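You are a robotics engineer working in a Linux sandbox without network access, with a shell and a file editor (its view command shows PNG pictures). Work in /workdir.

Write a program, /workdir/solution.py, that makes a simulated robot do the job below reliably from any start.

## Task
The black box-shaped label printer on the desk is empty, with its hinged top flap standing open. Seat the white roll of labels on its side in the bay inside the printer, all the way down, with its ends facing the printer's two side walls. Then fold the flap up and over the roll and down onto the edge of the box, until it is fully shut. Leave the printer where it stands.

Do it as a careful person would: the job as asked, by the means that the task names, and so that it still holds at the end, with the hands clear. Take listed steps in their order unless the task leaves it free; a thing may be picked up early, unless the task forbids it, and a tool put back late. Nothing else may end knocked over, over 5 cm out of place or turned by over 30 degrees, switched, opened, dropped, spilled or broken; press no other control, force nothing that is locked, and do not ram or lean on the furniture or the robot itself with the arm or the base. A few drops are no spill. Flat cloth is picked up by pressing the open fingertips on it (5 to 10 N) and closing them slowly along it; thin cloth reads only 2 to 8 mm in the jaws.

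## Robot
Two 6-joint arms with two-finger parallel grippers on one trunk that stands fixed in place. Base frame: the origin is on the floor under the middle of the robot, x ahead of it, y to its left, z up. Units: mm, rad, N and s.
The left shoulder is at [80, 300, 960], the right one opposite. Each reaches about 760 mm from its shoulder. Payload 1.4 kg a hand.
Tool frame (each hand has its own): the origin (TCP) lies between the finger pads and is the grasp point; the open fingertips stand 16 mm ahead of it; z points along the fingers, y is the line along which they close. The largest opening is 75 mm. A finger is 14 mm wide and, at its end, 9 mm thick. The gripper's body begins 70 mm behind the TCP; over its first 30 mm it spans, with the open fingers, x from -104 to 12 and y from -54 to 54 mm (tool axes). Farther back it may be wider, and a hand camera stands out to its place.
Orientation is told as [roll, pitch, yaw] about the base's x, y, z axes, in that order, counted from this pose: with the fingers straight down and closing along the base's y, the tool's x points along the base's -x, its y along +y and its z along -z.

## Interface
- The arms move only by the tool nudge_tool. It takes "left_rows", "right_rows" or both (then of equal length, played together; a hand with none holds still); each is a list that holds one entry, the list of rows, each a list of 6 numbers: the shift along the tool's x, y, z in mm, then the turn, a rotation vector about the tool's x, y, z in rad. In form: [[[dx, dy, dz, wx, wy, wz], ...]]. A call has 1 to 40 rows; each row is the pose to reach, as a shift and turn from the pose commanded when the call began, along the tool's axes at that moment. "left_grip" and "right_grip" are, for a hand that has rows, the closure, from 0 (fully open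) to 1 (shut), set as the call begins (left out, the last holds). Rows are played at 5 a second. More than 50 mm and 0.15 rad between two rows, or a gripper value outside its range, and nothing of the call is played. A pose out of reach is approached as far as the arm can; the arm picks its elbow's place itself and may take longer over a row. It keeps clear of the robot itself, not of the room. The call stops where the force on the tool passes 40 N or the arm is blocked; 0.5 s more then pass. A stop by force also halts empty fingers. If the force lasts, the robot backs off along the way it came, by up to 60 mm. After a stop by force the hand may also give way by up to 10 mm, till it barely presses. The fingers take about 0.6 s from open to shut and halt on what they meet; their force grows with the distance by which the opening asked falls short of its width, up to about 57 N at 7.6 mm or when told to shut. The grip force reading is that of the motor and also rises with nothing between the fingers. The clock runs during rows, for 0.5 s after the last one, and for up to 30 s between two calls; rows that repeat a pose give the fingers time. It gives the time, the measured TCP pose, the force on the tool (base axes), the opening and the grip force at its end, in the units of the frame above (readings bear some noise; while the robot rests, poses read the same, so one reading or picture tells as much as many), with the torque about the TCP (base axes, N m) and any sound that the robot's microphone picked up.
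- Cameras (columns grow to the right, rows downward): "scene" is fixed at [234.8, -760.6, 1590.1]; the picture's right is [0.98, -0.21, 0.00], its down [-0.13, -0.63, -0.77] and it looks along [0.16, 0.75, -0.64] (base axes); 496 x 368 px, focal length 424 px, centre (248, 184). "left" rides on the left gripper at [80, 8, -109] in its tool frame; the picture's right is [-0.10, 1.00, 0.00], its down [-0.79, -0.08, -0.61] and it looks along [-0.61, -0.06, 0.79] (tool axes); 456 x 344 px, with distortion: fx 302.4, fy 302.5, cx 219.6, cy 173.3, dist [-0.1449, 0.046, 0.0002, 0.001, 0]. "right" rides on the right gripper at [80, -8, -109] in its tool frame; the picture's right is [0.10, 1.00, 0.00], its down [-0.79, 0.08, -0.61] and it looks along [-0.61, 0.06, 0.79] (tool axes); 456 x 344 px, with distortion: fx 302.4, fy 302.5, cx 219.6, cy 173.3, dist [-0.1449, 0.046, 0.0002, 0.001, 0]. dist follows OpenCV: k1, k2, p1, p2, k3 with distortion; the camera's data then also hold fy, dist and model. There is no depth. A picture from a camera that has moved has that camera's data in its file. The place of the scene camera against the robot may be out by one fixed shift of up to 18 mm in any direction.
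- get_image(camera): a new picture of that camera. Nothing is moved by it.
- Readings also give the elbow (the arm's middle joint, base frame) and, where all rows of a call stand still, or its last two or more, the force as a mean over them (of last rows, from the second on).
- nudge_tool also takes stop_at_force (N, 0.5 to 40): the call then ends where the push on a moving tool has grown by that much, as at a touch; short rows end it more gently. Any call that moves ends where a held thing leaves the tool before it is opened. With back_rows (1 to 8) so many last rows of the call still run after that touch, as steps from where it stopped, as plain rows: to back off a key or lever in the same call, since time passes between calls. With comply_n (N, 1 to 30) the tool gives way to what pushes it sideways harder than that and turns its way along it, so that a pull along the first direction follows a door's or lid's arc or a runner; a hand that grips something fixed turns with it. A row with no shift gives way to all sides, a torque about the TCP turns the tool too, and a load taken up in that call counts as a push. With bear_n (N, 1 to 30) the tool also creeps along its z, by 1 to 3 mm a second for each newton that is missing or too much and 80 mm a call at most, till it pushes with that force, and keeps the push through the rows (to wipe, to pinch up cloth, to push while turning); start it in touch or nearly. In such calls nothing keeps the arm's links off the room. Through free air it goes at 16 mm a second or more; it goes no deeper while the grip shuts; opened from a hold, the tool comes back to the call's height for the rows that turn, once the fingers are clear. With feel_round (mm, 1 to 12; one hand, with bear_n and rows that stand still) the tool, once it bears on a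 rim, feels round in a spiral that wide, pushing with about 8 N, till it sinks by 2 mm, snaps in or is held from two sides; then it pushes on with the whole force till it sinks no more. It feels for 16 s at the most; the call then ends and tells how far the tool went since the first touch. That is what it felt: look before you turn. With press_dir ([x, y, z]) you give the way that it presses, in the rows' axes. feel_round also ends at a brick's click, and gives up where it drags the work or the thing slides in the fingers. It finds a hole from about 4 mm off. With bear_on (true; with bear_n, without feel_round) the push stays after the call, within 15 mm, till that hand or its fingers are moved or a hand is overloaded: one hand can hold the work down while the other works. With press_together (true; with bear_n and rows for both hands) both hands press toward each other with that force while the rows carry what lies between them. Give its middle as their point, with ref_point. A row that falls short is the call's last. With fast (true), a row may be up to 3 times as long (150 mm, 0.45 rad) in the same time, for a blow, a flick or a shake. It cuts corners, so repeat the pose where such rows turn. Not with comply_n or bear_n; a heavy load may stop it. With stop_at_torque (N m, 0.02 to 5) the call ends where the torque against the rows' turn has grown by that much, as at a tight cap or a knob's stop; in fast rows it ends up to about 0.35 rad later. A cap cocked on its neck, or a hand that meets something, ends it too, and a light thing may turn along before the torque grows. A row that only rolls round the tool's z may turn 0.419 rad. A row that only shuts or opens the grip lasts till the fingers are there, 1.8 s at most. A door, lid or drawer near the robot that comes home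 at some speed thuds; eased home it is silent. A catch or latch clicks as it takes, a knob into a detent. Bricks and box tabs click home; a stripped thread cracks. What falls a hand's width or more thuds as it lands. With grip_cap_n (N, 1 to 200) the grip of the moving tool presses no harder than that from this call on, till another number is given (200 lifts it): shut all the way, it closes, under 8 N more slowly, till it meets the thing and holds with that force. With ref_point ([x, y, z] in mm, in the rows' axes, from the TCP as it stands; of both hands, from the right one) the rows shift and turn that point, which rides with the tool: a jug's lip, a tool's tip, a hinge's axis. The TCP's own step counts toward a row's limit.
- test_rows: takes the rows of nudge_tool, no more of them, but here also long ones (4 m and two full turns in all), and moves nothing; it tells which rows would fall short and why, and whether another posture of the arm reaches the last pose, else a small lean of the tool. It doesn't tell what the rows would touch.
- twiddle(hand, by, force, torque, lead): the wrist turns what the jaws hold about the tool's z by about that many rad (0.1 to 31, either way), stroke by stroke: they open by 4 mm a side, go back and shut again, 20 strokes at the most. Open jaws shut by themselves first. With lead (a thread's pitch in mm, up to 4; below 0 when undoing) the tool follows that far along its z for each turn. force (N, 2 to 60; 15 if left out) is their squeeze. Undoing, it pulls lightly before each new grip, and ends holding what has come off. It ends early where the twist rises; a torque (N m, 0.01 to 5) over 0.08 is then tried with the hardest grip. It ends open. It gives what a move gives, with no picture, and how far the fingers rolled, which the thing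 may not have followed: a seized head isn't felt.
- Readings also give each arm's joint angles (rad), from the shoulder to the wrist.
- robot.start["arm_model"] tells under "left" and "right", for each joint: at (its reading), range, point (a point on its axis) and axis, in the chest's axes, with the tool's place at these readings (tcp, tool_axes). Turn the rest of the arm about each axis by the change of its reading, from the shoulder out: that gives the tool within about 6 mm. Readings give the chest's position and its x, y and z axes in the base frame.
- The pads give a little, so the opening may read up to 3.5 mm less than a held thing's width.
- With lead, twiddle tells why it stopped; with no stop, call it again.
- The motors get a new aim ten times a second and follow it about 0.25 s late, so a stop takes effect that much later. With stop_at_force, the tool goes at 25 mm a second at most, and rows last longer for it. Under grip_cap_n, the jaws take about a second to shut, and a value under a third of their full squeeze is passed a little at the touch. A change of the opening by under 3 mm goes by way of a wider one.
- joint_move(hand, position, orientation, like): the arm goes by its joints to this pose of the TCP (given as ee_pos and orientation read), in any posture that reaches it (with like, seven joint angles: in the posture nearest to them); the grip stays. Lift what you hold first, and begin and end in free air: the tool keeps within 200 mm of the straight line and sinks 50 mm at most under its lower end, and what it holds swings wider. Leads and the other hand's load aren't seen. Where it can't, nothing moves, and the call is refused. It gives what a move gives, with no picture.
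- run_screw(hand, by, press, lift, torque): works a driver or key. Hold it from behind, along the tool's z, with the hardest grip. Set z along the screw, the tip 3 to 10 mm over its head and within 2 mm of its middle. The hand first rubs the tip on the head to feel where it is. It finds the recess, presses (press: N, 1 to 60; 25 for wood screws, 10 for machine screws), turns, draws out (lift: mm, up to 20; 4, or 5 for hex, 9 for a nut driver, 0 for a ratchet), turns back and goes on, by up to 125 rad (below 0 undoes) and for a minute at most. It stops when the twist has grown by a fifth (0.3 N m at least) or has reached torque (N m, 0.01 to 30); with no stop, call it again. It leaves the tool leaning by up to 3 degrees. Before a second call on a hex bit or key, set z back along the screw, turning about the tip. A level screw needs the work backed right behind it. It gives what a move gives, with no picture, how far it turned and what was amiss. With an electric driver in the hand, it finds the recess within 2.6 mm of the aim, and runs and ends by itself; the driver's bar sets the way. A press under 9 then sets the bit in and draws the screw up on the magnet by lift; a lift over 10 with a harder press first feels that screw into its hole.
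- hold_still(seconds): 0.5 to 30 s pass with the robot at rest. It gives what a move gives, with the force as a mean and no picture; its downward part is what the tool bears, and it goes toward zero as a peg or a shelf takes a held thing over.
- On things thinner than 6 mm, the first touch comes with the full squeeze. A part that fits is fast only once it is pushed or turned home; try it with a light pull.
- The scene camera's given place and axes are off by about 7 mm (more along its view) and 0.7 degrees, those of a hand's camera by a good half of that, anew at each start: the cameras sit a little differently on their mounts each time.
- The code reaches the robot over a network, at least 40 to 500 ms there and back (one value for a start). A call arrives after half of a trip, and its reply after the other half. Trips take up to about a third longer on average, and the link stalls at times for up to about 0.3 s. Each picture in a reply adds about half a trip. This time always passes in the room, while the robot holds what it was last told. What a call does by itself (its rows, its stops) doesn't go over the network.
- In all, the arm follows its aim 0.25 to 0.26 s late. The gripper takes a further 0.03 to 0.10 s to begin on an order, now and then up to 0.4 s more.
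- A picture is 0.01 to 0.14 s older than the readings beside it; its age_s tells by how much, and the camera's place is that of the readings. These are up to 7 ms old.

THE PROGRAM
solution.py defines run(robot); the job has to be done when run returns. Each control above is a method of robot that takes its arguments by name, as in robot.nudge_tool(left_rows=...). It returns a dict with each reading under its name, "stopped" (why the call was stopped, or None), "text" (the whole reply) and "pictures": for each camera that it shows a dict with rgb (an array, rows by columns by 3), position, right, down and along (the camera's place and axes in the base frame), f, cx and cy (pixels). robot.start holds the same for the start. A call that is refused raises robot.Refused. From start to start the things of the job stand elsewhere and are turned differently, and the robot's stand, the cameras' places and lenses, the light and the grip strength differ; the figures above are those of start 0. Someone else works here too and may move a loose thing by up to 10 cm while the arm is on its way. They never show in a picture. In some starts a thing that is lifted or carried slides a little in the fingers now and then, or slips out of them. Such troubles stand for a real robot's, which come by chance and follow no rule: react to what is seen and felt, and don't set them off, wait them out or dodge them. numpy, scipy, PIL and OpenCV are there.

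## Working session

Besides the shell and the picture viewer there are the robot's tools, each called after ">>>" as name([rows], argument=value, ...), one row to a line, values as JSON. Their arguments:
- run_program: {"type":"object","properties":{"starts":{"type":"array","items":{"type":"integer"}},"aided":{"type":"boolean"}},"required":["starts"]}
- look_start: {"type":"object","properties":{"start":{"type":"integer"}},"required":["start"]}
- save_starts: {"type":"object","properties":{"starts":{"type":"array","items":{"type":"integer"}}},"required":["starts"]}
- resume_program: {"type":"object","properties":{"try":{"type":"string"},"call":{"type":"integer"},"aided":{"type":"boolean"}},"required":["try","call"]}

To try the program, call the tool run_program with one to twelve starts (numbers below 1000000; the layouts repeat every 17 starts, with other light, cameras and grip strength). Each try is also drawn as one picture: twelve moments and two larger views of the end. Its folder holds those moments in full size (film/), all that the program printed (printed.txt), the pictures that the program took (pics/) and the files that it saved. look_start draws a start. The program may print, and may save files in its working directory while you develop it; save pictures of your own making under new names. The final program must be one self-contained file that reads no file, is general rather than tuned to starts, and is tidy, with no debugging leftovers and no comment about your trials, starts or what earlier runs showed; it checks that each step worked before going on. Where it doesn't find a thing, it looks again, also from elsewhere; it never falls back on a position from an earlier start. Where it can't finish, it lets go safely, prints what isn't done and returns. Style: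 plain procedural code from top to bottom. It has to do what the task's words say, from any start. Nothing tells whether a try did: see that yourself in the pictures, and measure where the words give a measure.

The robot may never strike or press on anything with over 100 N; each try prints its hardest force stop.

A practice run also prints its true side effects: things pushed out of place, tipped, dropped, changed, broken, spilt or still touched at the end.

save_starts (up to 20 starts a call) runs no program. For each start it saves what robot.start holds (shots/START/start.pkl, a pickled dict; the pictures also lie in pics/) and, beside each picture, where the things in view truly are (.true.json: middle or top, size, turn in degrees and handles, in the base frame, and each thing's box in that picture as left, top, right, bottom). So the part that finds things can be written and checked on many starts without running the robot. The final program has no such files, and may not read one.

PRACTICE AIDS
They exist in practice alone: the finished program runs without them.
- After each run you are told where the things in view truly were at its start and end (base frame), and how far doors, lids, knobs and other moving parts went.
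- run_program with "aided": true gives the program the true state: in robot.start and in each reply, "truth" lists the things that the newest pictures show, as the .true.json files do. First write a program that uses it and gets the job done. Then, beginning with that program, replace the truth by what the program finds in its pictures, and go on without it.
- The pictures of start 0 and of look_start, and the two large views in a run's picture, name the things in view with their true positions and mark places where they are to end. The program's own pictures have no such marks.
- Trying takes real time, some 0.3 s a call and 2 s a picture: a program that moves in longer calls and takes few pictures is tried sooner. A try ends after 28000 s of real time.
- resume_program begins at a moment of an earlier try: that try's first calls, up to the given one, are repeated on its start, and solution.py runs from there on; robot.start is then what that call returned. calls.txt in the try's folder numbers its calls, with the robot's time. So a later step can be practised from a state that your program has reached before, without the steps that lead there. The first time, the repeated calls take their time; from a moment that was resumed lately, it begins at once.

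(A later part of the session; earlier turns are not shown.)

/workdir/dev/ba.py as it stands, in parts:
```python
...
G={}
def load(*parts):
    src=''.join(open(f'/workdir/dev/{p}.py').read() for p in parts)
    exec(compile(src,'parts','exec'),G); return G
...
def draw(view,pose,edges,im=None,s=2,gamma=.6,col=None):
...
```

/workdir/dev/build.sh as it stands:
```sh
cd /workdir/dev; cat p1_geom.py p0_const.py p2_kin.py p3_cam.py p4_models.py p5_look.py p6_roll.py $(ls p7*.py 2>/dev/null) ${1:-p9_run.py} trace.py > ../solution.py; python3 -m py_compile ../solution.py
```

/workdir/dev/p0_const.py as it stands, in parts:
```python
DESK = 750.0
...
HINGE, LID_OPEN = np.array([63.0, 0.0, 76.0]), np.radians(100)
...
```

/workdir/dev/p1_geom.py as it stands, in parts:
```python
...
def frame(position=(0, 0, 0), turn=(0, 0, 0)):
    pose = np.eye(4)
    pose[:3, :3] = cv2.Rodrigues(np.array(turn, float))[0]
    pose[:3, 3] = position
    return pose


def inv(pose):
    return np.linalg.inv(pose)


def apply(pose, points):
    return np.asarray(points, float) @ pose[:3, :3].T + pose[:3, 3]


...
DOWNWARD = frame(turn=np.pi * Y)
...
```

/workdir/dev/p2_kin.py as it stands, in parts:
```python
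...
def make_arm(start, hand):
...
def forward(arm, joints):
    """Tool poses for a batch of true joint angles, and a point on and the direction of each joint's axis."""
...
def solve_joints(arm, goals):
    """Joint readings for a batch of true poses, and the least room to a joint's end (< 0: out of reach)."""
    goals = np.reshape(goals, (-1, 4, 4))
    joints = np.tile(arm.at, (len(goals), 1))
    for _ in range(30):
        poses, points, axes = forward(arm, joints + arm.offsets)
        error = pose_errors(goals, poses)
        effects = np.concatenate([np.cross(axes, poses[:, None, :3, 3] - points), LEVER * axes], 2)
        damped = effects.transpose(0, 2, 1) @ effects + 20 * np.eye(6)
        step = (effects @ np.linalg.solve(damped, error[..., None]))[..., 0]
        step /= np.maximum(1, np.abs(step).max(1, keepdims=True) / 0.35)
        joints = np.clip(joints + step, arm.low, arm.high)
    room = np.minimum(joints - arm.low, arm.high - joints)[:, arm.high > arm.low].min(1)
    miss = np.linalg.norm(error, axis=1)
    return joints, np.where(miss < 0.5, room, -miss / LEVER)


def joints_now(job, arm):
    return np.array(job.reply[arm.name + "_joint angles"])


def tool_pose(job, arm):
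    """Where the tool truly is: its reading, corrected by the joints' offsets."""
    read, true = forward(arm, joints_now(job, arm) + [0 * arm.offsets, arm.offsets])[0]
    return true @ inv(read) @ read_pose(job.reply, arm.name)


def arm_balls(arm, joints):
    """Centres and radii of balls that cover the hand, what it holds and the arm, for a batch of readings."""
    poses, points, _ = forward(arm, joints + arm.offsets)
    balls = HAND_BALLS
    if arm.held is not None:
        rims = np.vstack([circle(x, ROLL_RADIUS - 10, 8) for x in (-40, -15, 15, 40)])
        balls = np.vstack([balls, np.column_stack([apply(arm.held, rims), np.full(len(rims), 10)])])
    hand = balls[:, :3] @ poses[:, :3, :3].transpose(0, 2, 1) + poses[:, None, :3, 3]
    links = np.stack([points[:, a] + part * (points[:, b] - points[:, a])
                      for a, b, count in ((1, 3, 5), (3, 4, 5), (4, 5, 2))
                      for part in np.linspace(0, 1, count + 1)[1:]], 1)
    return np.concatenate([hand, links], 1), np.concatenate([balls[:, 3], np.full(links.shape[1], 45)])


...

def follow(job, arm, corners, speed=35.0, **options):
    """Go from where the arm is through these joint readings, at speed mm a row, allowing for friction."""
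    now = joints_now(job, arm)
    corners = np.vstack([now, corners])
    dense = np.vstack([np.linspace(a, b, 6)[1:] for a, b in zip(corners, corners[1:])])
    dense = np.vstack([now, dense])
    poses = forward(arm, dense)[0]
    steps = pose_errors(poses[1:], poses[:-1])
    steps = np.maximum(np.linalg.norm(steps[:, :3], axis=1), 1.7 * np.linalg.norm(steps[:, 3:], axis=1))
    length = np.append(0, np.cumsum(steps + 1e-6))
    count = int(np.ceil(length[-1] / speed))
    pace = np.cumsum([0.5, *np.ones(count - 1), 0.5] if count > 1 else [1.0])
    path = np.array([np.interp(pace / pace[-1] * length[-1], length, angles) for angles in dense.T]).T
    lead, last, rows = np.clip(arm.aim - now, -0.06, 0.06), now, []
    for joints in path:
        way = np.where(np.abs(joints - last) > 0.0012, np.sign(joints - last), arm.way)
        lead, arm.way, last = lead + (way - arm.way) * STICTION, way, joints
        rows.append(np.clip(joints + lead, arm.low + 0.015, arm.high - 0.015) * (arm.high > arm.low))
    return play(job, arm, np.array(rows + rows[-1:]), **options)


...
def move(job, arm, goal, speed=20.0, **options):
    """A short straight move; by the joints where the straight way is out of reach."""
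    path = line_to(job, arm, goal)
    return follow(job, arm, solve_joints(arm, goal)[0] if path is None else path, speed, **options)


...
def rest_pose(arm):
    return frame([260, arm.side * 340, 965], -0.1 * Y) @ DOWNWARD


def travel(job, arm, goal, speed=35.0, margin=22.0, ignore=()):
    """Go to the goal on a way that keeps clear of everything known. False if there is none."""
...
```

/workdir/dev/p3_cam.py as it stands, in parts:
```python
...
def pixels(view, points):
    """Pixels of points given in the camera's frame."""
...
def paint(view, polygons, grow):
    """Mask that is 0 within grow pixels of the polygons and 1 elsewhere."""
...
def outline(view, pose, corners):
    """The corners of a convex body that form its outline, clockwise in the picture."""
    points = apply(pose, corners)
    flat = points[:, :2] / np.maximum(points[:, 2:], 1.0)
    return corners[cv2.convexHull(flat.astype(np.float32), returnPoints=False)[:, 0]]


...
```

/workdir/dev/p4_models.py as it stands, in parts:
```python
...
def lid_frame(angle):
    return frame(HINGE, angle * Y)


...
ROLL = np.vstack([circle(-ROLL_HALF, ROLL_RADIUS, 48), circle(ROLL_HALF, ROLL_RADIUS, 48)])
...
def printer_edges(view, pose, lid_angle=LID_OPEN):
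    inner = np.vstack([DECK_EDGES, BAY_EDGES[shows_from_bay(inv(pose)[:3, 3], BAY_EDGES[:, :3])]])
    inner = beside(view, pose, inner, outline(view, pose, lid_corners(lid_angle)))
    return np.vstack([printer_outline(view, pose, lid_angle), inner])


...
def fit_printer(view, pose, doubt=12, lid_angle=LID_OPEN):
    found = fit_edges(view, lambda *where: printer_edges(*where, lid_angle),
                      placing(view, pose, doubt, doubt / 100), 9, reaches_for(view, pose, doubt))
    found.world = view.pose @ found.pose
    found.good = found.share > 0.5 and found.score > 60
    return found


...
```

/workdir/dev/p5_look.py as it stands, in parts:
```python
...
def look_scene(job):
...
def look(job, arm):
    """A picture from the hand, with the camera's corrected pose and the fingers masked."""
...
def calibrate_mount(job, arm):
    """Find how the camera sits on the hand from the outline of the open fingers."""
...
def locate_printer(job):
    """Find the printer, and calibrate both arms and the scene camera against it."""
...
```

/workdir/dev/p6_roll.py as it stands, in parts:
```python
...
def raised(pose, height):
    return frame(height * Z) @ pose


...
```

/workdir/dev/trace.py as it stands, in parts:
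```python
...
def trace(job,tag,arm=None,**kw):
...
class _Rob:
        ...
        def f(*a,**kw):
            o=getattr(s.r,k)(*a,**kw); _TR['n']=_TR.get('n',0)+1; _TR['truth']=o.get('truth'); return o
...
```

```bash
cd /workdir/runs/006_start3; cut -c1-200 trace.txt | sed -n 141,200p | grep -v play; cat ../../dev/ba.py; cat ../../dev/sheet.py; cat printed.txt | head -30
```

```text
 194.7 #109 look l pic27 TRUE roll [535.0, 82.0, 874.0] 90.0 32 prn [508.0, 80.0, 787.0] -90.0 lid 100.0
 194.7 #109 held l fit=[sh 0.75 n 89] held=(-6.1 0.1 1.2 yaw -0.7 up -0.8)
 194.7 #109 bay l fit=[sh 0.48 n 202 (531.3 80.5 750.4 yaw 1.1 up -0.3)] rel=(-0.3 -3.2 124.5 yaw -90.4 up -0.3)
 200.1 #114 look l pic28 TRUE roll [536.0, 85.0, 854.0] 90.0 32 prn [508.0, 80.0, 787.0] -90.0 lid 100.0
 200.1 #114 held l fit=[sh 0.75 n 89] held=(-6.1 0.1 1.2 yaw -0.6 up -0.8)
 200.1 #114 bay l fit=[sh 0.42 n 172 (531.4 80.2 751.2 yaw 0.9 up -0.3)] rel=(-0.2 -0.0 104.3 yaw -89.9 up 0.1)
 202.2 #116 look l pic29 TRUE roll [534.0, 85.0, 847.0] 90.0 32 prn [508.0, 80.0, 787.0] -90.0 lid 100.0
 202.2 #116 held l fit=[sh 0.76 n 89] held=(-6.1 0.1 1.1 yaw -0.6 up -0.8)
 202.2 #116 bay l fit=[sh 0.41 n 164 (531.8 81.1 750.2 yaw 0.9 up -0.4)] rel=(-1.4 0.2 97.0 yaw -89.8 up 0.2)
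 204.5 #118 look l pic30 TRUE roll [543.0, 82.0, 841.0] 90.0 33 prn [509.0, 80.0, 789.0] -90.0 lid 100.0
 204.5 #118 held l fit=[sh 0.72 n 89] held=(-6.1 0.0 1.2 yaw -0.6 up -0.8)
 204.5 #118 bay l fit=[sh 0.43 n 141 (532.3 81.1 749.2 yaw 0.7 up -0.2)] rel=(6.8 -2.9 91.5 yaw -90.0 up 0.9)
 207.1 #120 look l pic31 TRUE roll [529.0, 84.0, 807.0] 90.0 30 prn [508.0, 80.0, 787.0] -90.0 lid 100.0
 207.1 #120 held l fit=[sh 0.62 n 89] held=(-6.1 0.1 0.9 yaw -0.5 up -0.7)
 207.1 #120 bay l fit=[sh 0.49 n 112 (531.9 81.3 748.2 yaw 0.5 up 0.3)] rel=(-5.7 -1.0 59.5 yaw -89.9 up -0.5)
 208.9 #122 look l pic32 TRUE roll [534.0, 82.0, 805.0] 90.0 30 prn [509.0, 80.0, 789.0] -90.0 lid 100.0
 208.9 #122 held l fit=[sh 0.65 n 41] held=(-1.4 0.2 -7.4 yaw -0.3 up 15.0)
 208.9 #122 bay l fit=[sh 0.60 n 113 (532.3 77.4 748.8 yaw 0.5 up -0.3)] rel=(-1.5 -2.6 64.2 yaw -90.1 up -15.4)
 216.4 #126 look l pic33 TRUE roll [539.0, 91.0, 793.0] 85.0 42 prn [517.0, 89.0, 787.0] -95.0 lid 100.0
import sys,pickle,glob; sys.path.insert(0,'/workdir/dev')
G={}
def load(*parts):
    src=''.join(open(f'/workdir/dev/{p}.py').read() for p in parts)
    exec(compile(src,'parts','exec'),G); return G
import numpy as np, cv2
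np.set_printoptions(precision=2,suppress=True,linewidth=170)
def draw(view,pose,edges,im=None,s=2,gamma=.6,col=None):
    if im is None:
        im=(255*(view.rgb[:,:,::-1]/255.)**gamma).astype(np.uint8); im=cv2.resize(im,None,fx=s,fy=s,interpolation=cv2.INTER_CUBIC)
    uv,n,seen=G['in_picture'](view,pose,edges)
    if seen.sum()==0: return im
    off,st=G['seek_edges'](view,uv[seen],n[seen],edges[seen,6],2,0)
    for p,o,w in zip(uv[seen],off,st):
        c=col or ((0,255,0) if w>.4 and abs(o)<1 else (0,0,255))
        cv2.circle(im,(int((p[0]+.5)*s),int((p[1]+.5)*s)),1 if s>1 else 0,c,-1)
    return im
def ba_step(items,theta,prior,theta0,reach=2,tint=0):
    """items: (view, edges_of(theta)(view,pose), place, x); returns theta update"""
    n=len(theta); H=np.diag(1/prior**2); b=(theta0-theta)/prior**2
    for view,mk,place,x in items:
        pose=place(x); E=mk(theta)(view,pose); uv,nr,seen=G['in_picture'](view,pose,E)
        if seen.sum()<12: continue
        off,st=G['seek_edges'](view,uv[seen],nr[seen],E[seen,6],reach,tint)
        def d(P): return 1e3*((G['pixels'](view,P)-uv)*nr).sum(1)[seen]
        Jx=np.array([d(G['apply'](place(x+e),E[:,:3])) for e in 1e-3*np.eye(len(x))]).T
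        Jt=[]
        for e in 1e-3*np.eye(n):
            E2=mk(theta+e)(view,pose)
            Jt.append(d(G['apply'](pose,E2[:,:3])) if E2.shape==E.shape and np.abs(E2-E).max()<.1 else np.zeros(seen.sum()))
        Jt=np.array(Jt).T; w=st/(1+(off/(.4+.35*reach))**2)**2/2.5
        Hx=np.linalg.inv(Jx.T*w@Jx+np.eye(len(x))); C=Jt.T*w@Jx
        H+=Jt.T*w@Jt-C@Hx@C.T; b+=Jt.T@(w*off)-C@Hx@(Jx.T@(w*off)-x)
    return theta+np.linalg.solve(H,b)
import sys,cv2,numpy as np,os
def sheet(files,out,cols=3,gamma=1.0,rot=False,scale=1):
    ims=[]
    for f in files:
        im=cv2.imread(f) if isinstance(f,str) else f
        if rot and isinstance(f,str) and 'scene' not in f: im=im[::-1,::-1]
        im=(255*(im/255.)**gamma).astype(np.uint8)
        im=cv2.resize(im,(int(456*scale),int(344*scale)),interpolation=cv2.INTER_CUBIC if scale>=1 else cv2.INTER_AREA)
        if isinstance(f,str): cv2.putText(im,os.path.basename(f)[:-4],(5,15),0,0.5,(0,255,255),1)
        ims.append(im)
    while len(ims)%cols: ims.append(np.zeros_like(ims[0]))
    cv2.imwrite(out,np.vstack([np.hstack(ims[i:i+cols]) for i in range(0,len(ims),cols)]))
if __name__=='__main__':
    sheet(sys.argv[5:],sys.argv[1],int(sys.argv[2]),float(sys.argv[3]),True,float(sys.argv[4]))
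True
True
```

```bash
cd /workdir; cat > dev/dbg.py <<'EOF'
from ba import *
from types import SimpleNamespace
import sheet
load('p1_geom','p0_const','p2_kin','p3_cam','p4_models','p5_look','p6_roll')
globals().update({k:v for k,v in G.items() if not k.startswith('__')})
def getview(e):
    v=SimpleNamespace(**e['view']); rgb=v.rgb.astype(np.float32); v.rgb=rgb; v.clear=v.clear.astype(np.float32)
    soft=np.log(cv2.GaussianBlur(rgb,(0,0),1.2)+8); v.grey=cv2.GaussianBlur(rgb.mean(2),(0,0),0.6); v.tint=soft[...,1]-(soft[...,0]+soft[...,2])/2
    return v
def getlog(run): return pickle.load(open(f'/workdir/runs/{run}/log.pkl','rb'))
def true_printer(e):
    t=e['truth']['label printer']; yaw=np.radians(t['yaw']+90)
    return frame([*t['centre'][:2],DESK],yaw*Z)@frame([27,0,0])
def tile(ims,out,cols=2):
    while len(ims)%cols: ims.append(np.zeros_like(ims[0]))
    h=max(i.shape[0] for i in ims); w=max(i.shape[1] for i in ims)
    ims=[cv2.copyMakeBorder(i,0,h-i.shape[0],0,w-i.shape[1],0) for i in ims]
    cv2.imwrite(out,np.vstack([np.hstack(ims[i:i+cols]) for i in range(0,len(ims),cols)]))
EOF
cd dev; cat > /tmp/a.py <<'EOF'
import sys; sys.path.insert(0,'/workdir/dev')
from dbg import *
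L=getlog('006_start3'); ims=[]
for i in (26,28,31,33):
    e=L[i]; v=getview(e)
    if e['held'] is not None:
        pose=inv(e['mount'])@e['held']; v.clear*=paint(v,[pixels(v,apply(pose,outline(v,pose,ROLL)))],3)
    v.doubt=(3,.008); f=fit_printer(v,e['printer'],8)
    im=draw(v,f.pose,printer_edges(v,f.pose),gamma=.45)
    ims.append(im[::-1,::-1])
tile(ims,'/tmp/a.png')
EOF
python3 /tmp/a.py
```

```text
(no output)
```

View /tmp/a.png

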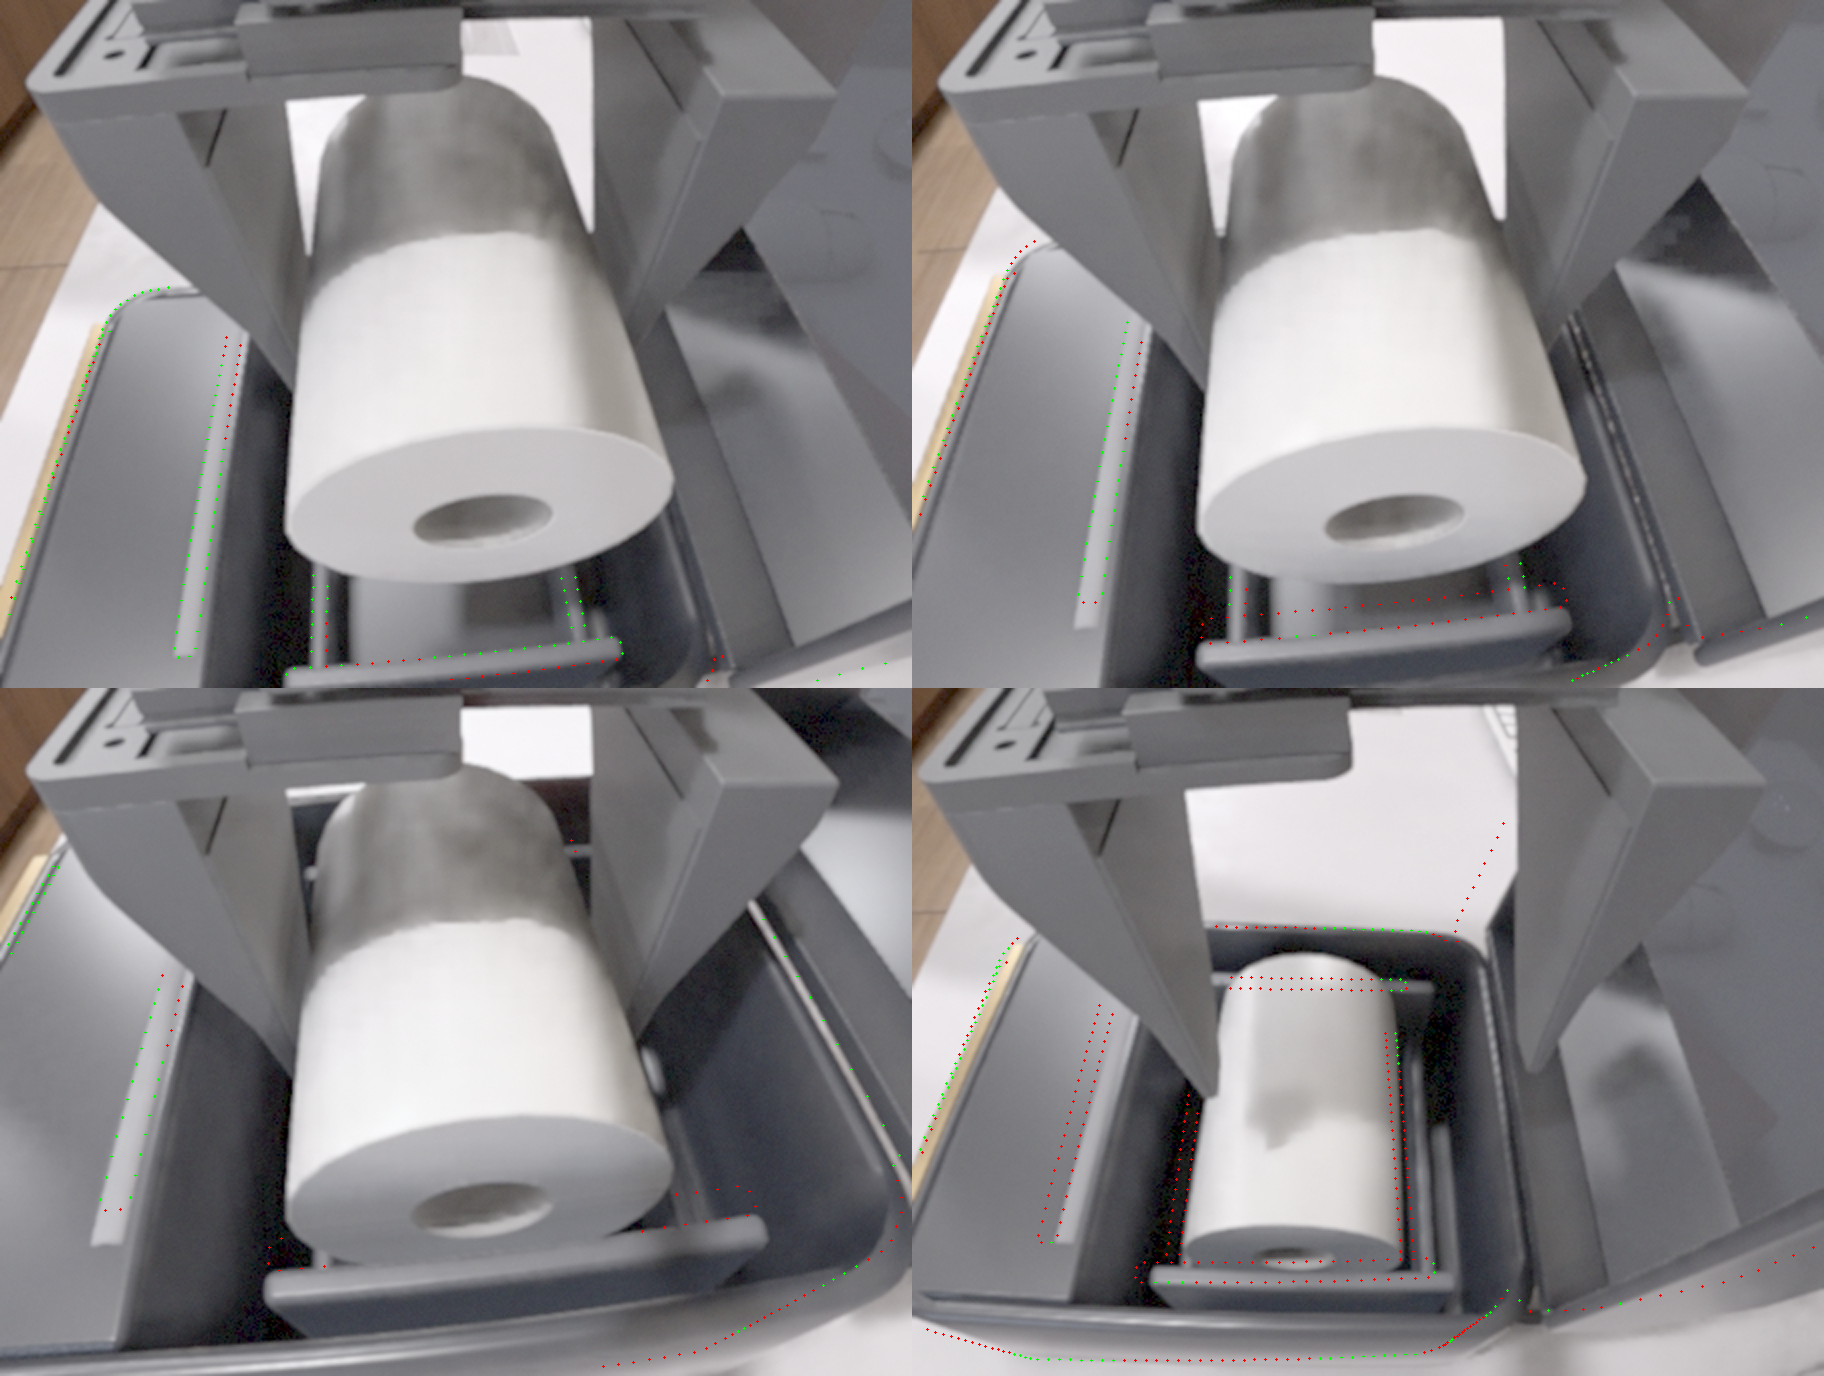

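```bash
cd /workdir/runs/006_start3; cut -c1-260 trace.txt | sed -n 150,200p | grep play; python3 - <<'EOF'
import cv2
a=cv2.imread('film/10_190s.png'); b=cv2.imread('film/11_217s.png'); print(a.shape)
import numpy as np
cv2.imwrite('/tmp/a.png',np.hstack([a,b]))
import pickle
s=pickle.load(open('/workdir/shots/3/start.pkl','rb'))
m=s['arm_model']['left']
for k,v in m.items(): print(k,np.round(v,2).tolist() if not isinstance(v,str) else v)
EOF
```

```text
 202.2 #115 play l (531.1 74.9 848.3 yaw -89.5 up -0.7) F [-2.7, 0.7, -0.7] w 68.7 lag [-3, -5, 14, -53, -47, 0]  stops so far: 1
 204.5 #117 play l (539.4 72.1 841.8 yaw -89.8 up -0.0) F [0.6, -0.9, 2.2] w 68.7 lag [-2, 15, 27, -45, -47, 4]  the left forearm leant on something, up to 5 N stops so far: 1
 207.1 #119 play l (526.0 74.1 808.4 yaw -89.9 up -1.2) F [-5.2, 3.0, -1.5] w 68.7 lag [-6, 17, -7, -30, -46, 3]  the left forearm leant on something, up to 5 N stops so far: 1
 208.9 #121 play l (531.3 73.1 805.6 yaw -89.8 up -0.8) F [-12.6, 3.4, -1.4] w 68.7 lag [-13, 10, -7, -39, -47, 4]  the left forearm leant on something, up to 4 N stops so far: 1
 212.1 #123 play l (528.7 74.0 805.3 yaw -90.1 up -1.6) F [5.03, -2.44, 0.57] w 75.2 lag [-17, 12, -11, -48, -58, 4]  the left forearm leant on something, up to 4 N stops so far: 1
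 213.9 #124 play l (523.6 76.3 829.8 yaw -89.5 up -1.8) F [-7.5, 1.6, -4.3] w 75.2 lag [-11, -30, 5, -73, -48, 0]  the left forearm leant on something, up to 7 N stops so far: 1
 216.4 #125 play l (554.5 62.3 885.1 yaw -90.2 up 1.1) F [1.2, 0.5, -1.8] w 75.2 lag [-6, -36, 65, -63, -33, 4]  the left forearm leant on something, up to 6 N stops so far: 1
(400, 640, 3)
at [-0.01, 0.46, 0.0, 1.62, 1.05, 1.58, -0.0]
range [[-2.58, 3.02], [-1.54, 2.06], [0.0, 0.0], [0.03, 3.05], [-1.54, 1.54], [0.03, 3.11], [-2.06, 2.06]]
point [[60.0, 300.0, -40.9], [80.0, 300.1, 0.0], [80.0, 300.1, 0.0], [198.3, 300.8, 236.0], [440.8, 302.2, 166.7], [480.6, 302.4, 92.9], [441.3, 302.4, 57.4]]
axis [[0.0, 0.0, -1.0], [-0.01, 1.0, 0.0], [0.0, 0.0, 0.0], [-0.01, 1.0, 0.0], [-0.01, 1.0, 0.0], [1.0, 0.01, 0.0], [-0.0, -0.01, 1.0]]Traceback (most recent call last):
  File "<stdin>", line 8, in <module>
    return _wrapfunc(a, 'round', decimals=decimals, out=out)
    return _wrapit(obj, method, *args, **kwds)
    result = getattr(arr, method)(*args, **kwds)
numpy._core._exceptions._UFuncOutputCastingError: Cannot cast ufunc 'multiply' output from dtype('float64') to dtype('bool') with casting rule 'same_kind'
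```

View /tmp/a.png

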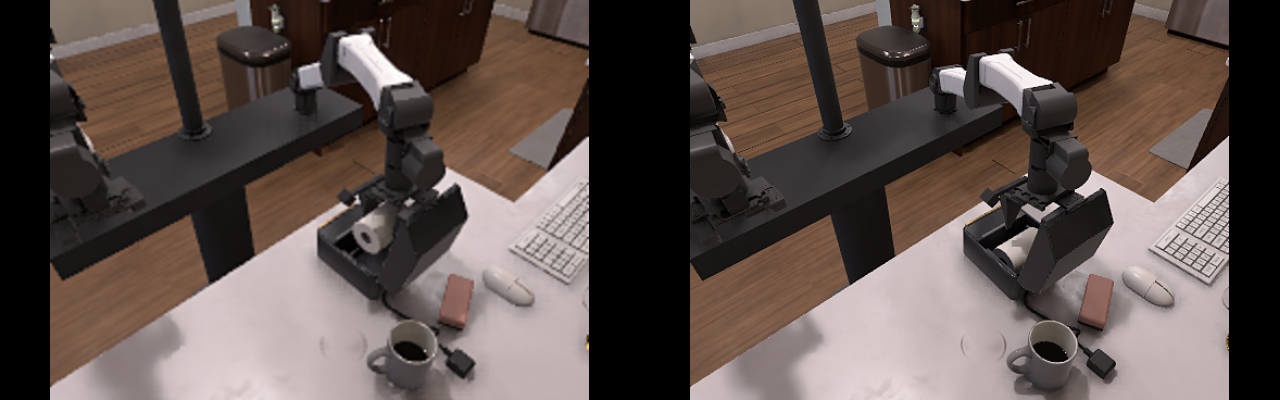

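```bash
cd /workdir
cat > /tmp/a.py <<'EOF'
import sys; sys.path.insert(0,'/workdir/dev')
from dbg import *
s=pickle.load(open('/workdir/shots/3/start.pkl','rb'))
arm=make_arm(s,'left')
leans=np.radians(np.arange(0,111,5))
for w in (75,36):
  print('width',w)
  for bx,by in ((485,180),(485,80),(535,130),(585,180),(585,80)):
    P=frame([bx,by,DESK]); row=[]
    for a,(sx,t) in ((100,(-165,55)),(80,(-155,38)),(60,(-155,32)),(40,(-155,32)),(20,(-155,32)),(0,(-155,32)),(0,(-120,50))):
        tip=apply(lid_frame(np.radians(a)),[sx,0,t])
        poses=[P@frame(tip,-l*Y)@frame(turn=np.pi/2*Z)@DOWNWARD@frame([0,w/2,-16]) for l in leans]
        j,room=solve_joints(arm,poses); ok=np.degrees(leans[room>0.08])
        row.append(f'{a}:{ok.min():.0f}-{ok.max():.0f}' if len(ok) else f'{a}:none')
    print(bx,by,*row)
EOF
python3 /tmp/a.py; cd /workdir/runs/006_start3; python3 ../../dev/sheet.py /tmp/a.png 2 0.4 1.3 pics/010_left.png pics/013_left.png pics/017_right.png pics/019_right.png
```

```text
width 75
485 180 100:20-95 80:10-90 60:5-85 40:0-75 20:0-65 0:0-50 0:0-65
485 80 100:25-95 80:15-90 60:50-85 40:60-80 20:65-75 0:70-70 0:65-70
535 130 100:30-100 80:20-95 60:10-85 40:0-80 20:0-75 0:0-65 0:0-70
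585 180 100:40-110 80:25-100 60:15-90 40:5-85 20:0-75 0:0-70 0:0-75
585 80 100:45-110 80:30-100 60:20-95 40:10-85 20:0-80 0:50-75 0:0-80
width 36
485 180 100:25-95 80:15-90 60:5-85 40:0-80 20:0-70 0:0-55 0:0-70
485 80 100:30-100 80:15-95 60:45-90 40:60-85 20:65-80 0:70-70 0:65-75
535 130 100:35-105 80:20-95 60:15-90 40:5-85 20:0-75 0:0-70 0:0-75
585 180 100:45-110 80:30-100 60:20-90 40:10-85 20:0-80 0:0-70 0:0-75
585 80 100:50-110 80:35-100 60:20-95 40:10-90 20:5-80 0:0-75 0:0-80
```

View /tmp/a.png

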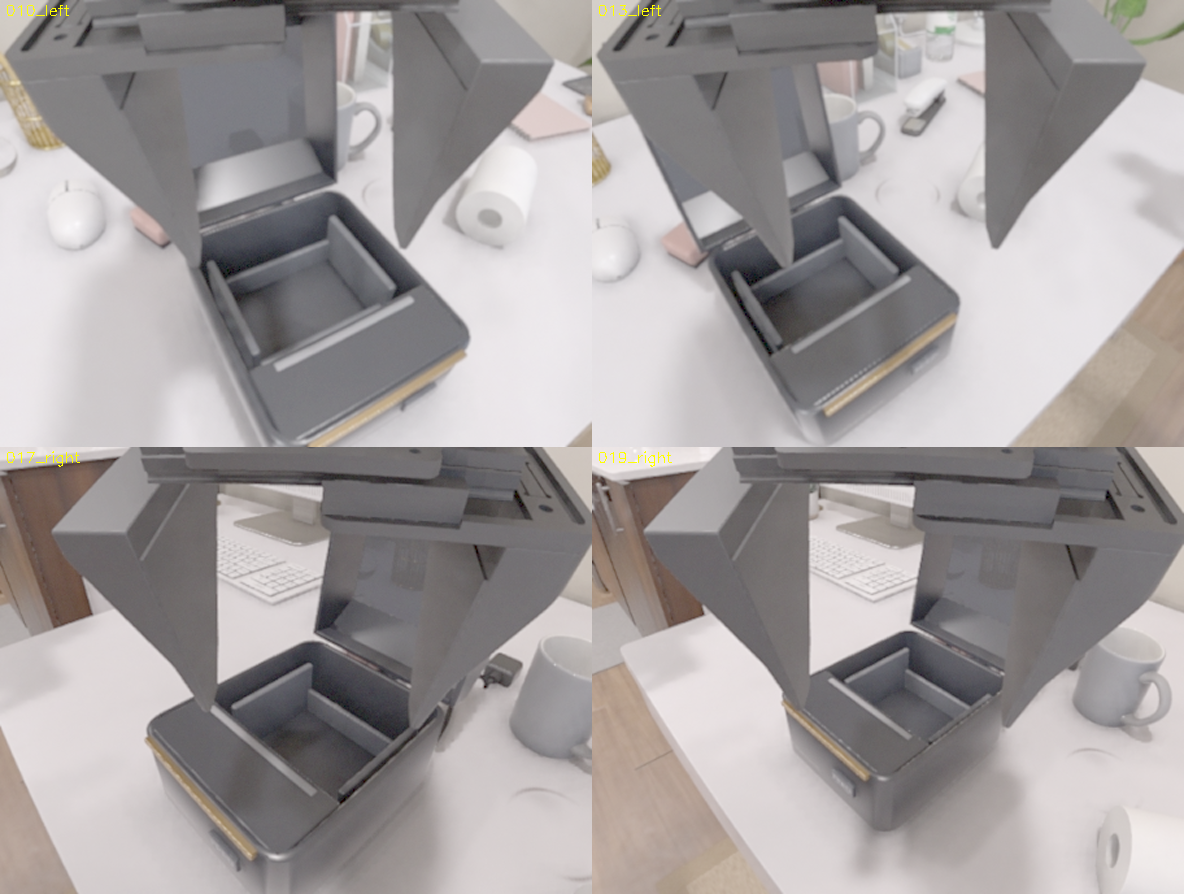

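```bash
cd /workdir/dev; python3 - <<'EOF'
import re
s=open('p2_kin.py').read()
s=s.replace('''    links = np.stack([points[:, a] + part * (points[:, b] - points[:, a])
                      for a, b, count in ((1, 3, 5), (3, 4, 5), (4, 5, 2))
                      for part in np.linspace(0, 1, count + 1)[1:]], 1)
''','''    links = np.stack([points[:, a] + part * (points[:, b] - points[:, a])
                      for a, b, count in ((1, 3, 5), (3, 4, 5), (4, 5, 2))
                      for part in np.linspace(0, 1, count + 1)[1:]] + [points[:, 5] + 12 * axes[:, 5]], 1)
''').replace("poses, points, _ = forward(arm, joints + arm.offsets)\n    balls","poses, points, axes = forward(arm, joints + arm.offsets)\n    balls")
s=s.replace('''def follow(job''','''def take_aim(job, arm):
    """Tell the robot outright to aim where the arm is, so that the rows that follow start from a known pose."""
    joints = np.clip(joints_now(job, arm), arm.low + 0.02, arm.high - 0.02) * (arm.high > arm.low)
    pose = forward(arm, joints)[0][0]
    orientation = Rotation.from_matrix((pose @ inv(DOWNWARD))[:3, :3]).as_euler("xyz")
    job.reply = job.robot.joint_move(hand=arm.name, position=pose[:3, 3].tolist(), orientation=orientation.tolist(),
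                                     like=joints.tolist())
    arm.aim, arm.way = joints, np.zeros(7)
    trace(job, "play", arm)


def follow(job''')
open('p2_kin.py','w').write(s)
EOF
cat > t1_run.py <<'EOF'

def fork(job, angle, lean, flip, point):
    edge = apply(lid_frame(angle), [-181, 0, 7])
    return job.printer @ frame(edge, -lean * Y) @ frame(turn=(0.5 + flip) * np.pi * Z) @ DOWNWARD @ frame([0, -point[0] * (1 - 2 * flip), -point[1]])


def run(robot):
    job = SimpleNamespace(robot=robot, reply=robot.start, printer=None, lid=LID_OPEN, roll=None, roll_known=False,
                          scene_fix=np.eye(4), arms=[make_arm(robot.start, hand) for hand in ("left", "right")])
    for arm in job.arms:
        take_aim(job, arm)
        print(job.reply["text"])
        move(job, arm, raised(tool_pose(job, arm), 60))
        travel(job, arm, rest_pose(arm))
        calibrate_mount(job, arm)
    print(locate_printer(job))
    arm = job.arms[0]
    r = np.radians
    print(travel(job, arm, fork(job, r(100), r(55), 1, (-10, 60))))
    look(job, arm)
    move(job, arm, fork(job, r(100), r(52), 1, (-15, -35)), 12)
    look(job, arm); look_scene(job)
    for a, lean in ((95, 52), (88, 52), (80, 55), (70, 60), (60, 65), (50, 68), (40, 70)):
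        move(job, arm, fork(job, r(a), r(lean), 1, (-30, -30)), 8)
        look(job, arm)
    look_scene(job)
EOF
sh build.sh t1_run.py
```

```text
(no output)
```

>>> run_program(starts=[3], aided=true)

```text
start 3: the program ran to its end; ended at 60 s after 40 calls; force stops 0; side effects: printer lid is still touched; picture: runs/007_start3/film.png
truly, at the start (base frame, mm): label roll middle [546.0, -181.0, 785.0], turned -61.0 degrees; label printer roll bay top [535.0, 80.0, 758.0], turned -90.0 degrees; label printer lid middle [643.0, 80.0, 906.0], turned to 100.0 degrees (shut 0.0, open 100.0); label printer middle [508.0, 80.0, 787.0], turned -90.0 degrees; middle desk drawer middle [500.0, 175.0, 654.0], slid to 0.0 (shut 0.0, open 320.0); right desk drawer middle [500.0, -454.0, 654.0], slid to 0.0 (shut 0.0, open 320.0); number pad clear key middle [724.0, 391.0, 761.0], slid to -0.0 (shut 0.0, open 2.0); number pad plus key middle [744.0, 362.0, 761.0], slid to -0.0 (shut 0.0, open 2.0); mouse middle [760.0, 240.0, 766.0], turned -90.0 degrees; number pad dot key middle [744.0, 381.0, 761.0], slid to -0.0 (shut 0.0, open 2.0); whiteboard eraser middle [710.0, 125.0, 764.0], turned -66.0 degrees; stapler arm middle [766.0, -261.0, 791.0], turned to -0.0 degrees (shut 0.0, open 9.0); right arrow key middle [724.0, 456.0, 761.0], slid to -0.0 (shut 0.0, open 2.0); notebook middle [720.0, -460.0, 756.0], turned -99.0 degrees; number pad zero key middle [744.0, 410.0, 761.0], slid to -0.0 (shut 0.0, open 2.0); down arrow key middle [724.0, 476.0, 761.0], slid to -0.0 (shut 0.0, open 2.0)
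truly, at the end (base frame, mm): label roll middle [546.0, -181.0, 785.0], turned -61.0 degrees; label printer roll bay top [535.0, 80.0, 758.0], turned -90.0 degrees; label printer lid middle [549.0, 80.0, 903.0], turned to 37.6 degrees (shut 0.0, open 100.0); label printer middle [508.0, 80.0, 787.0], turned -90.0 degrees; label feed button middle [418.0, 52.0, 790.0], slid to -0.0 (shut 0.0, open 2.0); label printer cord middle [682.0, 29.0, 760.0]; whiteboard eraser middle [710.0, 125.0, 764.0], turned -66.0 degrees; middle desk drawer middle [500.0, 175.0, 654.0], slid to 0.0 (shut 0.0, open 320.0); mug middle [720.0, -70.0, 797.0], turned -120.0 degrees; mouse middle [760.0, 240.0, 766.0], turned -90.0 degrees; label printer plug middle [790.0, 20.0, 762.0], turned -90.0 degrees; right mouse button middle [790.0, 227.0, 767.0], slid to -0.0 (shut 0.0, open 1.0); left mouse button middle [790.0, 253.0, 767.0], slid to -0.0 (shut 0.0, open 1.0); right desk drawer middle [500.0, -454.0, 654.0], slid to 0.0 (shut 0.0, open 320.0); number pad plus key middle [744.0, 362.0, 761.0], slid to -0.0 (shut 0.0, open 2.0); number pad clear key middle [724.0, 391.0, 761.0], slid to -0.0 (shut 0.0, open 2.0)
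truly, parts that move: label printer lid turns from 0 (shut) to 100 (open) degrees: 100 at the start, 37.6 to 100 on the way, 37.6 at the end; middle desk drawer slides from 0 (shut) to 320 (open) mm: 0 at the start, 0 to 0 on the way, 0 at the end; right desk drawer slides from 0 (shut) to 320 (open) mm: 0 at the start, 0 to 0 on the way, 0 at the end; number pad clear key slides from 0 (shut) to 2 (open) mm: -0 at the start, -0 to -0 on the way, -0 at the end; number pad plus key slides from 0 (shut) to 2 (open) mm: -0 at the start, -0 to -0 on the way, -0 at the end; number pad dot key slides from 0 (shut) to 2 (open) mm: -0 at the start, -0 to -0 on the way, -0 at the end; stapler arm turns from 0 (shut) to 9 (open) degrees: -0 at the start, -0 to -0 on the way, -0 at the end; right arrow key slides from 0 (shut) to 2 (open) mm: -0 at the start, -0 to -0 on the way, -0 at the end
time_s: 1.0
left_ee_pos: [397.9, 303.6, 886.3]
left_orientation: [0.005, -0.004, 0.002]
left_wrist_force: [-0.9, 0.0, 0.2]
left_torque: [0.0, 0.02, 0.02]
left_grip_width: 75.2
left_grip_force: 0.1
left_joint angles: [-0.007, 0.464, 0.0, 1.625, 1.049, 1.576, -0.005]
left_elbow: [195.9, 300.3, 1193.5]
right_ee_pos: [398.0, -299.5, 885.2]
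right_orientation: [-0.005, -0.005, 0.01]
right_wrist_force: [-0.3, -0.4, 0.8]
right_torque: [0.01, 0.0, 0.02]
right_grip_width: 75.2
right_grip_force: 0.1
right_joint angles: [0.005, 0.464, 0.0, 1.628, 1.044, 1.576, -0.005]
right_elbow: [195.9, -298.6, 1193.0]
chest position: [-0.1, -0.2, 960.0]
chest axes: [[1.0, 0.0, 0.0], [0.0, 1.0, 0.0], [0.0, 0.0, 1.0]]
time_s: 6.6
left_ee_pos: [262.3, 339.9, 966.9]
left_orientation: [0.003, -0.112, 0.0]
left_wrist_force: [3.5, -0.3, 2.1]
left_torque: [0.05, -0.03, 0.03]
left_grip_width: 75.2
left_grip_force: 0.0
left_joint angles: [-0.171, -0.187, 0.0, 2.033, 1.185, 1.555, -0.171]
left_elbow: [31.0, 293.9, 1219.5]
right_ee_pos: [398.0, -299.5, 885.2]
right_orientation: [-0.005, -0.005, 0.01]
right_wrist_force: [0.4, -0.5, -0.3]
right_torque: [-0.04, 0.02, -0.01]
right_grip_width: 75.2
right_grip_force: 0.0
right_joint angles: [0.005, 0.464, 0.0, 1.628, 1.044, 1.576, -0.005]
right_elbow: [195.9, -298.6, 1193.0]
chest position: [-0.1, -0.2, 960.0]
chest axes: [[1.0, 0.0, 0.0], [0.0, 1.0, 0.0], [0.0, 0.0, 1.0]]
True
True
```

```bash
cd /workdir/runs/007_start3; cut -c1-200 trace.txt | sed 's/TRUE roll[^p]*//' ; ls pics | grep png | tail -12
```

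```text
   1.0 #1 play l (397.9 303.6 886.3 yaw -179.9 up -0.2) F [-0.9, 0.0, 0.2] w 75.2 lag [2, 0, 0, 0, 0, 0] 
   2.8 #2 play l (395.9 303.4 945.4 yaw -179.9 up 0.1) F [0.1, -0.4, -1.7] w 75.2 lag [1, -9, -14, 3, -2, -1] 
   5.2 #3 play l (262.4 339.9 967.0 yaw 180.0 up -6.4) F [2.2, -0.1, 2.1] w 75.2 lag [-5, -6, 6, 6, -8, -8] 
   5.2 #4 mount l share=0.87 x=[0.90 -0.52 0.44 -0.02 -0.27 0.18]
   6.6 #5 play r (398.0 -299.5 885.2 yaw -179.4 up -0.3) F [0.4, -0.5, -0.3] w 75.2 lag [0, 0, 0, 0, 0, 0] 
   8.4 #6 play r (396.5 -299.0 943.8 yaw -179.3 up -0.0) F [2.6, -0.2, -2.2] w 75.2 lag [-2, -9, -16, 7, 0, 0] 
  10.7 #7 play r (260.6 -340.0 968.3 yaw -179.9 up -6.2) F [1.6, 0.4, 0.6] w 75.2 lag [-2, -2, 3, 0, -3, -2] 
  10.7 #8 mount r share=0.96 x=[-0.01 0.36 -0.33 -0.48 0.42 0.34]
  10.7 #9 look - pic0 prn [508.0, 80.0, 787.0] -90.0 lid 100.0
  16.1 #10 play l (458.0 122.8 957.1 yaw 154.9 up -8.4) F [-3.6, 2.9, -1.6] w 75.2 lag [4, 15, -10, 4, 0, -4] 
  16.1 #11 look l pic1 prn [508.0, 80.0, 787.0] -90.0 lid 100.0
  16.1 #11 printer l fit=[sh 0.80 n 407 (540.4 80.2 750.2 yaw -1.6 up 1.8)]
  16.1 #11 calibrate - printer=[528.62 81.12 0.00] left=[-0.23 -0.21 0.00 -0.08 1.48 -0.87 1.69] right=[0.00 0.00 0.00 0.00 0.00 0.00 0.00]
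  18.8 #12 play l (394.9 98.1 987.8 yaw 147.5 up -8.4) F [9.3, -5.4, 4.5] w 75.2 lag [1, -21, 14, -5, 8, -5] 
  18.8 #13 look l pic2 prn [508.0, 80.0, 787.0] -90.0 lid 100.0
  18.8 #13 printer l fit=[sh 0.85 n 431 (530.1 83.9 754.7 yaw 0.3 up 0.0)]
  18.8 #13 calibrate - printer=[529.56 79.41 0.01] left=[-0.16 -0.23 -0.00 0.49 0.78 -1.11 1.80] right=[0.00 0.00 0.00 0.00 0.00 0.00 0.00]
  22.8 #14 play l (256.1 341.7 965.5 yaw 179.8 up -6.1) F [2.1, -0.8, 1.2] w 75.2 lag [1, -1, 1, 2, -7, 2] 
  26.5 #15 play r (441.2 9.5 934.6 yaw -140.2 up -17.3) F [-5.9, -5.5, -2.4] w 75.2 lag [5, 28, -46, 29, -3, -5] 
  26.5 #16 look r pic3 prn [508.0, 80.0, 787.0] -90.0 lid 100.0
  26.5 #16 printer r fit=[sh 0.77 n 375 (530.3 84.5 754.9 yaw 0.6 up -0.2)]
  26.5 #16 calibrate - printer=[531.27 81.49 0.01] left=[-0.47 -0.12 0.00 0.36 0.78 -1.12 1.56] right=[0.06 0.25 0.00 0.46 -0.45 0.59 0.13]
  29.3 #17 play r (381.7 -44.0 968.2 yaw -140.1 up -16.7) F [4.7, 4.5, 0.6] w 75.2 lag [-1, -10, -11, 6, -2, -1] 
  29.3 #18 look r pic4 prn [508.0, 80.0, 787.0] -90.0 lid 100.0
  29.3 #18 printer r fit=[sh 0.80 n 366 (533.9 79.3 750.2 yaw -0.5 up 0.1)]
  29.3 #18 calibrate - printer=[531.24 81.64 0.01] left=[-0.48 -0.14 -0.00 0.38 0.78 -1.12 1.53] right=[0.04 0.15 0.00 0.67 -0.55 0.38 -0.22]
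  33.4 #19 play r (262.0 -343.0 967.4 yaw -179.9 up -6.3) F [0.6, 2.1, -0.3] w 75.2 lag [5, -9, -2, 15, 1, 6] 
  37.9 #20 play l (577.9 80.2 1025.0 yaw 90.8 up -0.1) F [-8.8, 6.2, -3.2] w 75.2 lag [2, 7, 0, -15, -12, -11] 
  38.9 #21 play l (578.2 79.2 1025.2 yaw 90.3 up 0.1) F [-2.71, 1.71, -0.66] w 75.2 lag [2, 7, 0, -13, -7, -4] 
  38.9 #22 look l pic5 prn [508.0, 80.0, 787.0] -90.0 lid 100.0
  42.1 #23 play l (649.5 81.0 972.1 yaw 90.3 up -0.3) F [-6.7, 4.3, -2.8] w 75.2 lag [-7, 19, -18, 10, -8, -5] 
  42.1 #24 look l pic6 prn [508.0, 80.0, 787.0] -90.0 lid 100.0
  42.1 #25 look - pic7 prn [508.0, 80.0, 787.0] -90.0 lid 100.0
  44.9 #26 play l (626.7 83.7 966.1 yaw 90.4 up -0.4) F [7.5, -4.0, 1.1] w 75.2 lag [4, -7, -2, 20, 2, 9] 
  44.9 #27 look l pic8 prn [508.0, 80.0, 787.0] -90.0 lid 96.0
  47.3 #28 play l (601.4 83.6 968.1 yaw 90.7 up -0.1) F [5.7, -2.6, 0.8] w 75.2 lag [7, -2, -1, 23, 0, 8] 
  47.3 #29 look l pic9 prn [508.0, 80.0, 787.0] -90.0 lid 88.3
  49.7 #30 play l (579.1 83.1 967.1 yaw 91.3 up 0.2) F [5.9, -2.4, 1.1] w 75.2 lag [8, -12, 28, -2, -15, 0] 
  49.7 #31 look l pic10 prn [508.0, 80.0, 787.0] -90.0 lid 80.8
  52.1 #32 play l (549.7 81.3 959.2 yaw 89.9 up -0.0) F [4.2, -2.1, 1.3] w 75.2 lag [8, -5, 25, 0, -9, -3] 
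  52.1 #33 look l pic11 prn [508.0, 80.0, 787.0] -90.0 lid 69.7
  54.5 #34 play l (524.2 79.9 947.4 yaw 89.8 up -0.5) F [3.7, -2.4, 1.9] w 75.2 lag [4, -2, 14, 23, -3, 2] 
  54.5 #35 look l pic12 prn [508.0, 80.0, 787.0] -90.0 lid 58.8
  56.9 #36 play l (501.0 80.1 936.3 yaw 90.4 up -0.6) F [2.5, -2.7, 1.6] w 75.2 lag [3, 6, 19, 30, -7, 2] 
  56.9 #37 look l pic13 prn [508.0, 80.0, 787.0] -90.0 lid 48.9
  59.5 #38 play l (477.7 80.4 918.5 yaw 90.8 up -0.6) F [-2.9, -0.1, 5.8] w 75.2 lag [-4, 38, 15, 60, -28, 11] 
  59.5 #39 look l pic14 prn [508.0, 80.0, 787.0] -90.0 lid 37.6
  59.5 #40 look - pic15 prn [508.0, 80.0, 787.0] -90.0 lid 37.6
023_right.png
028_left.png
030_left.png
031_scene.png
033_left.png
035_left.png
038_left.png
040_left.png
042_left.png
045_left.png
047_left.png
048_scene.png
```

```bash
cd /workdir/runs/007_start3; python3 ../../dev/sheet.py /tmp/a.png 3 0.45 1.0 pics/028_left.png pics/030_left.png pics/031_scene.png pics/042_left.png pics/047_left.png pics/048_scene.png
```

```text
(no output)
```

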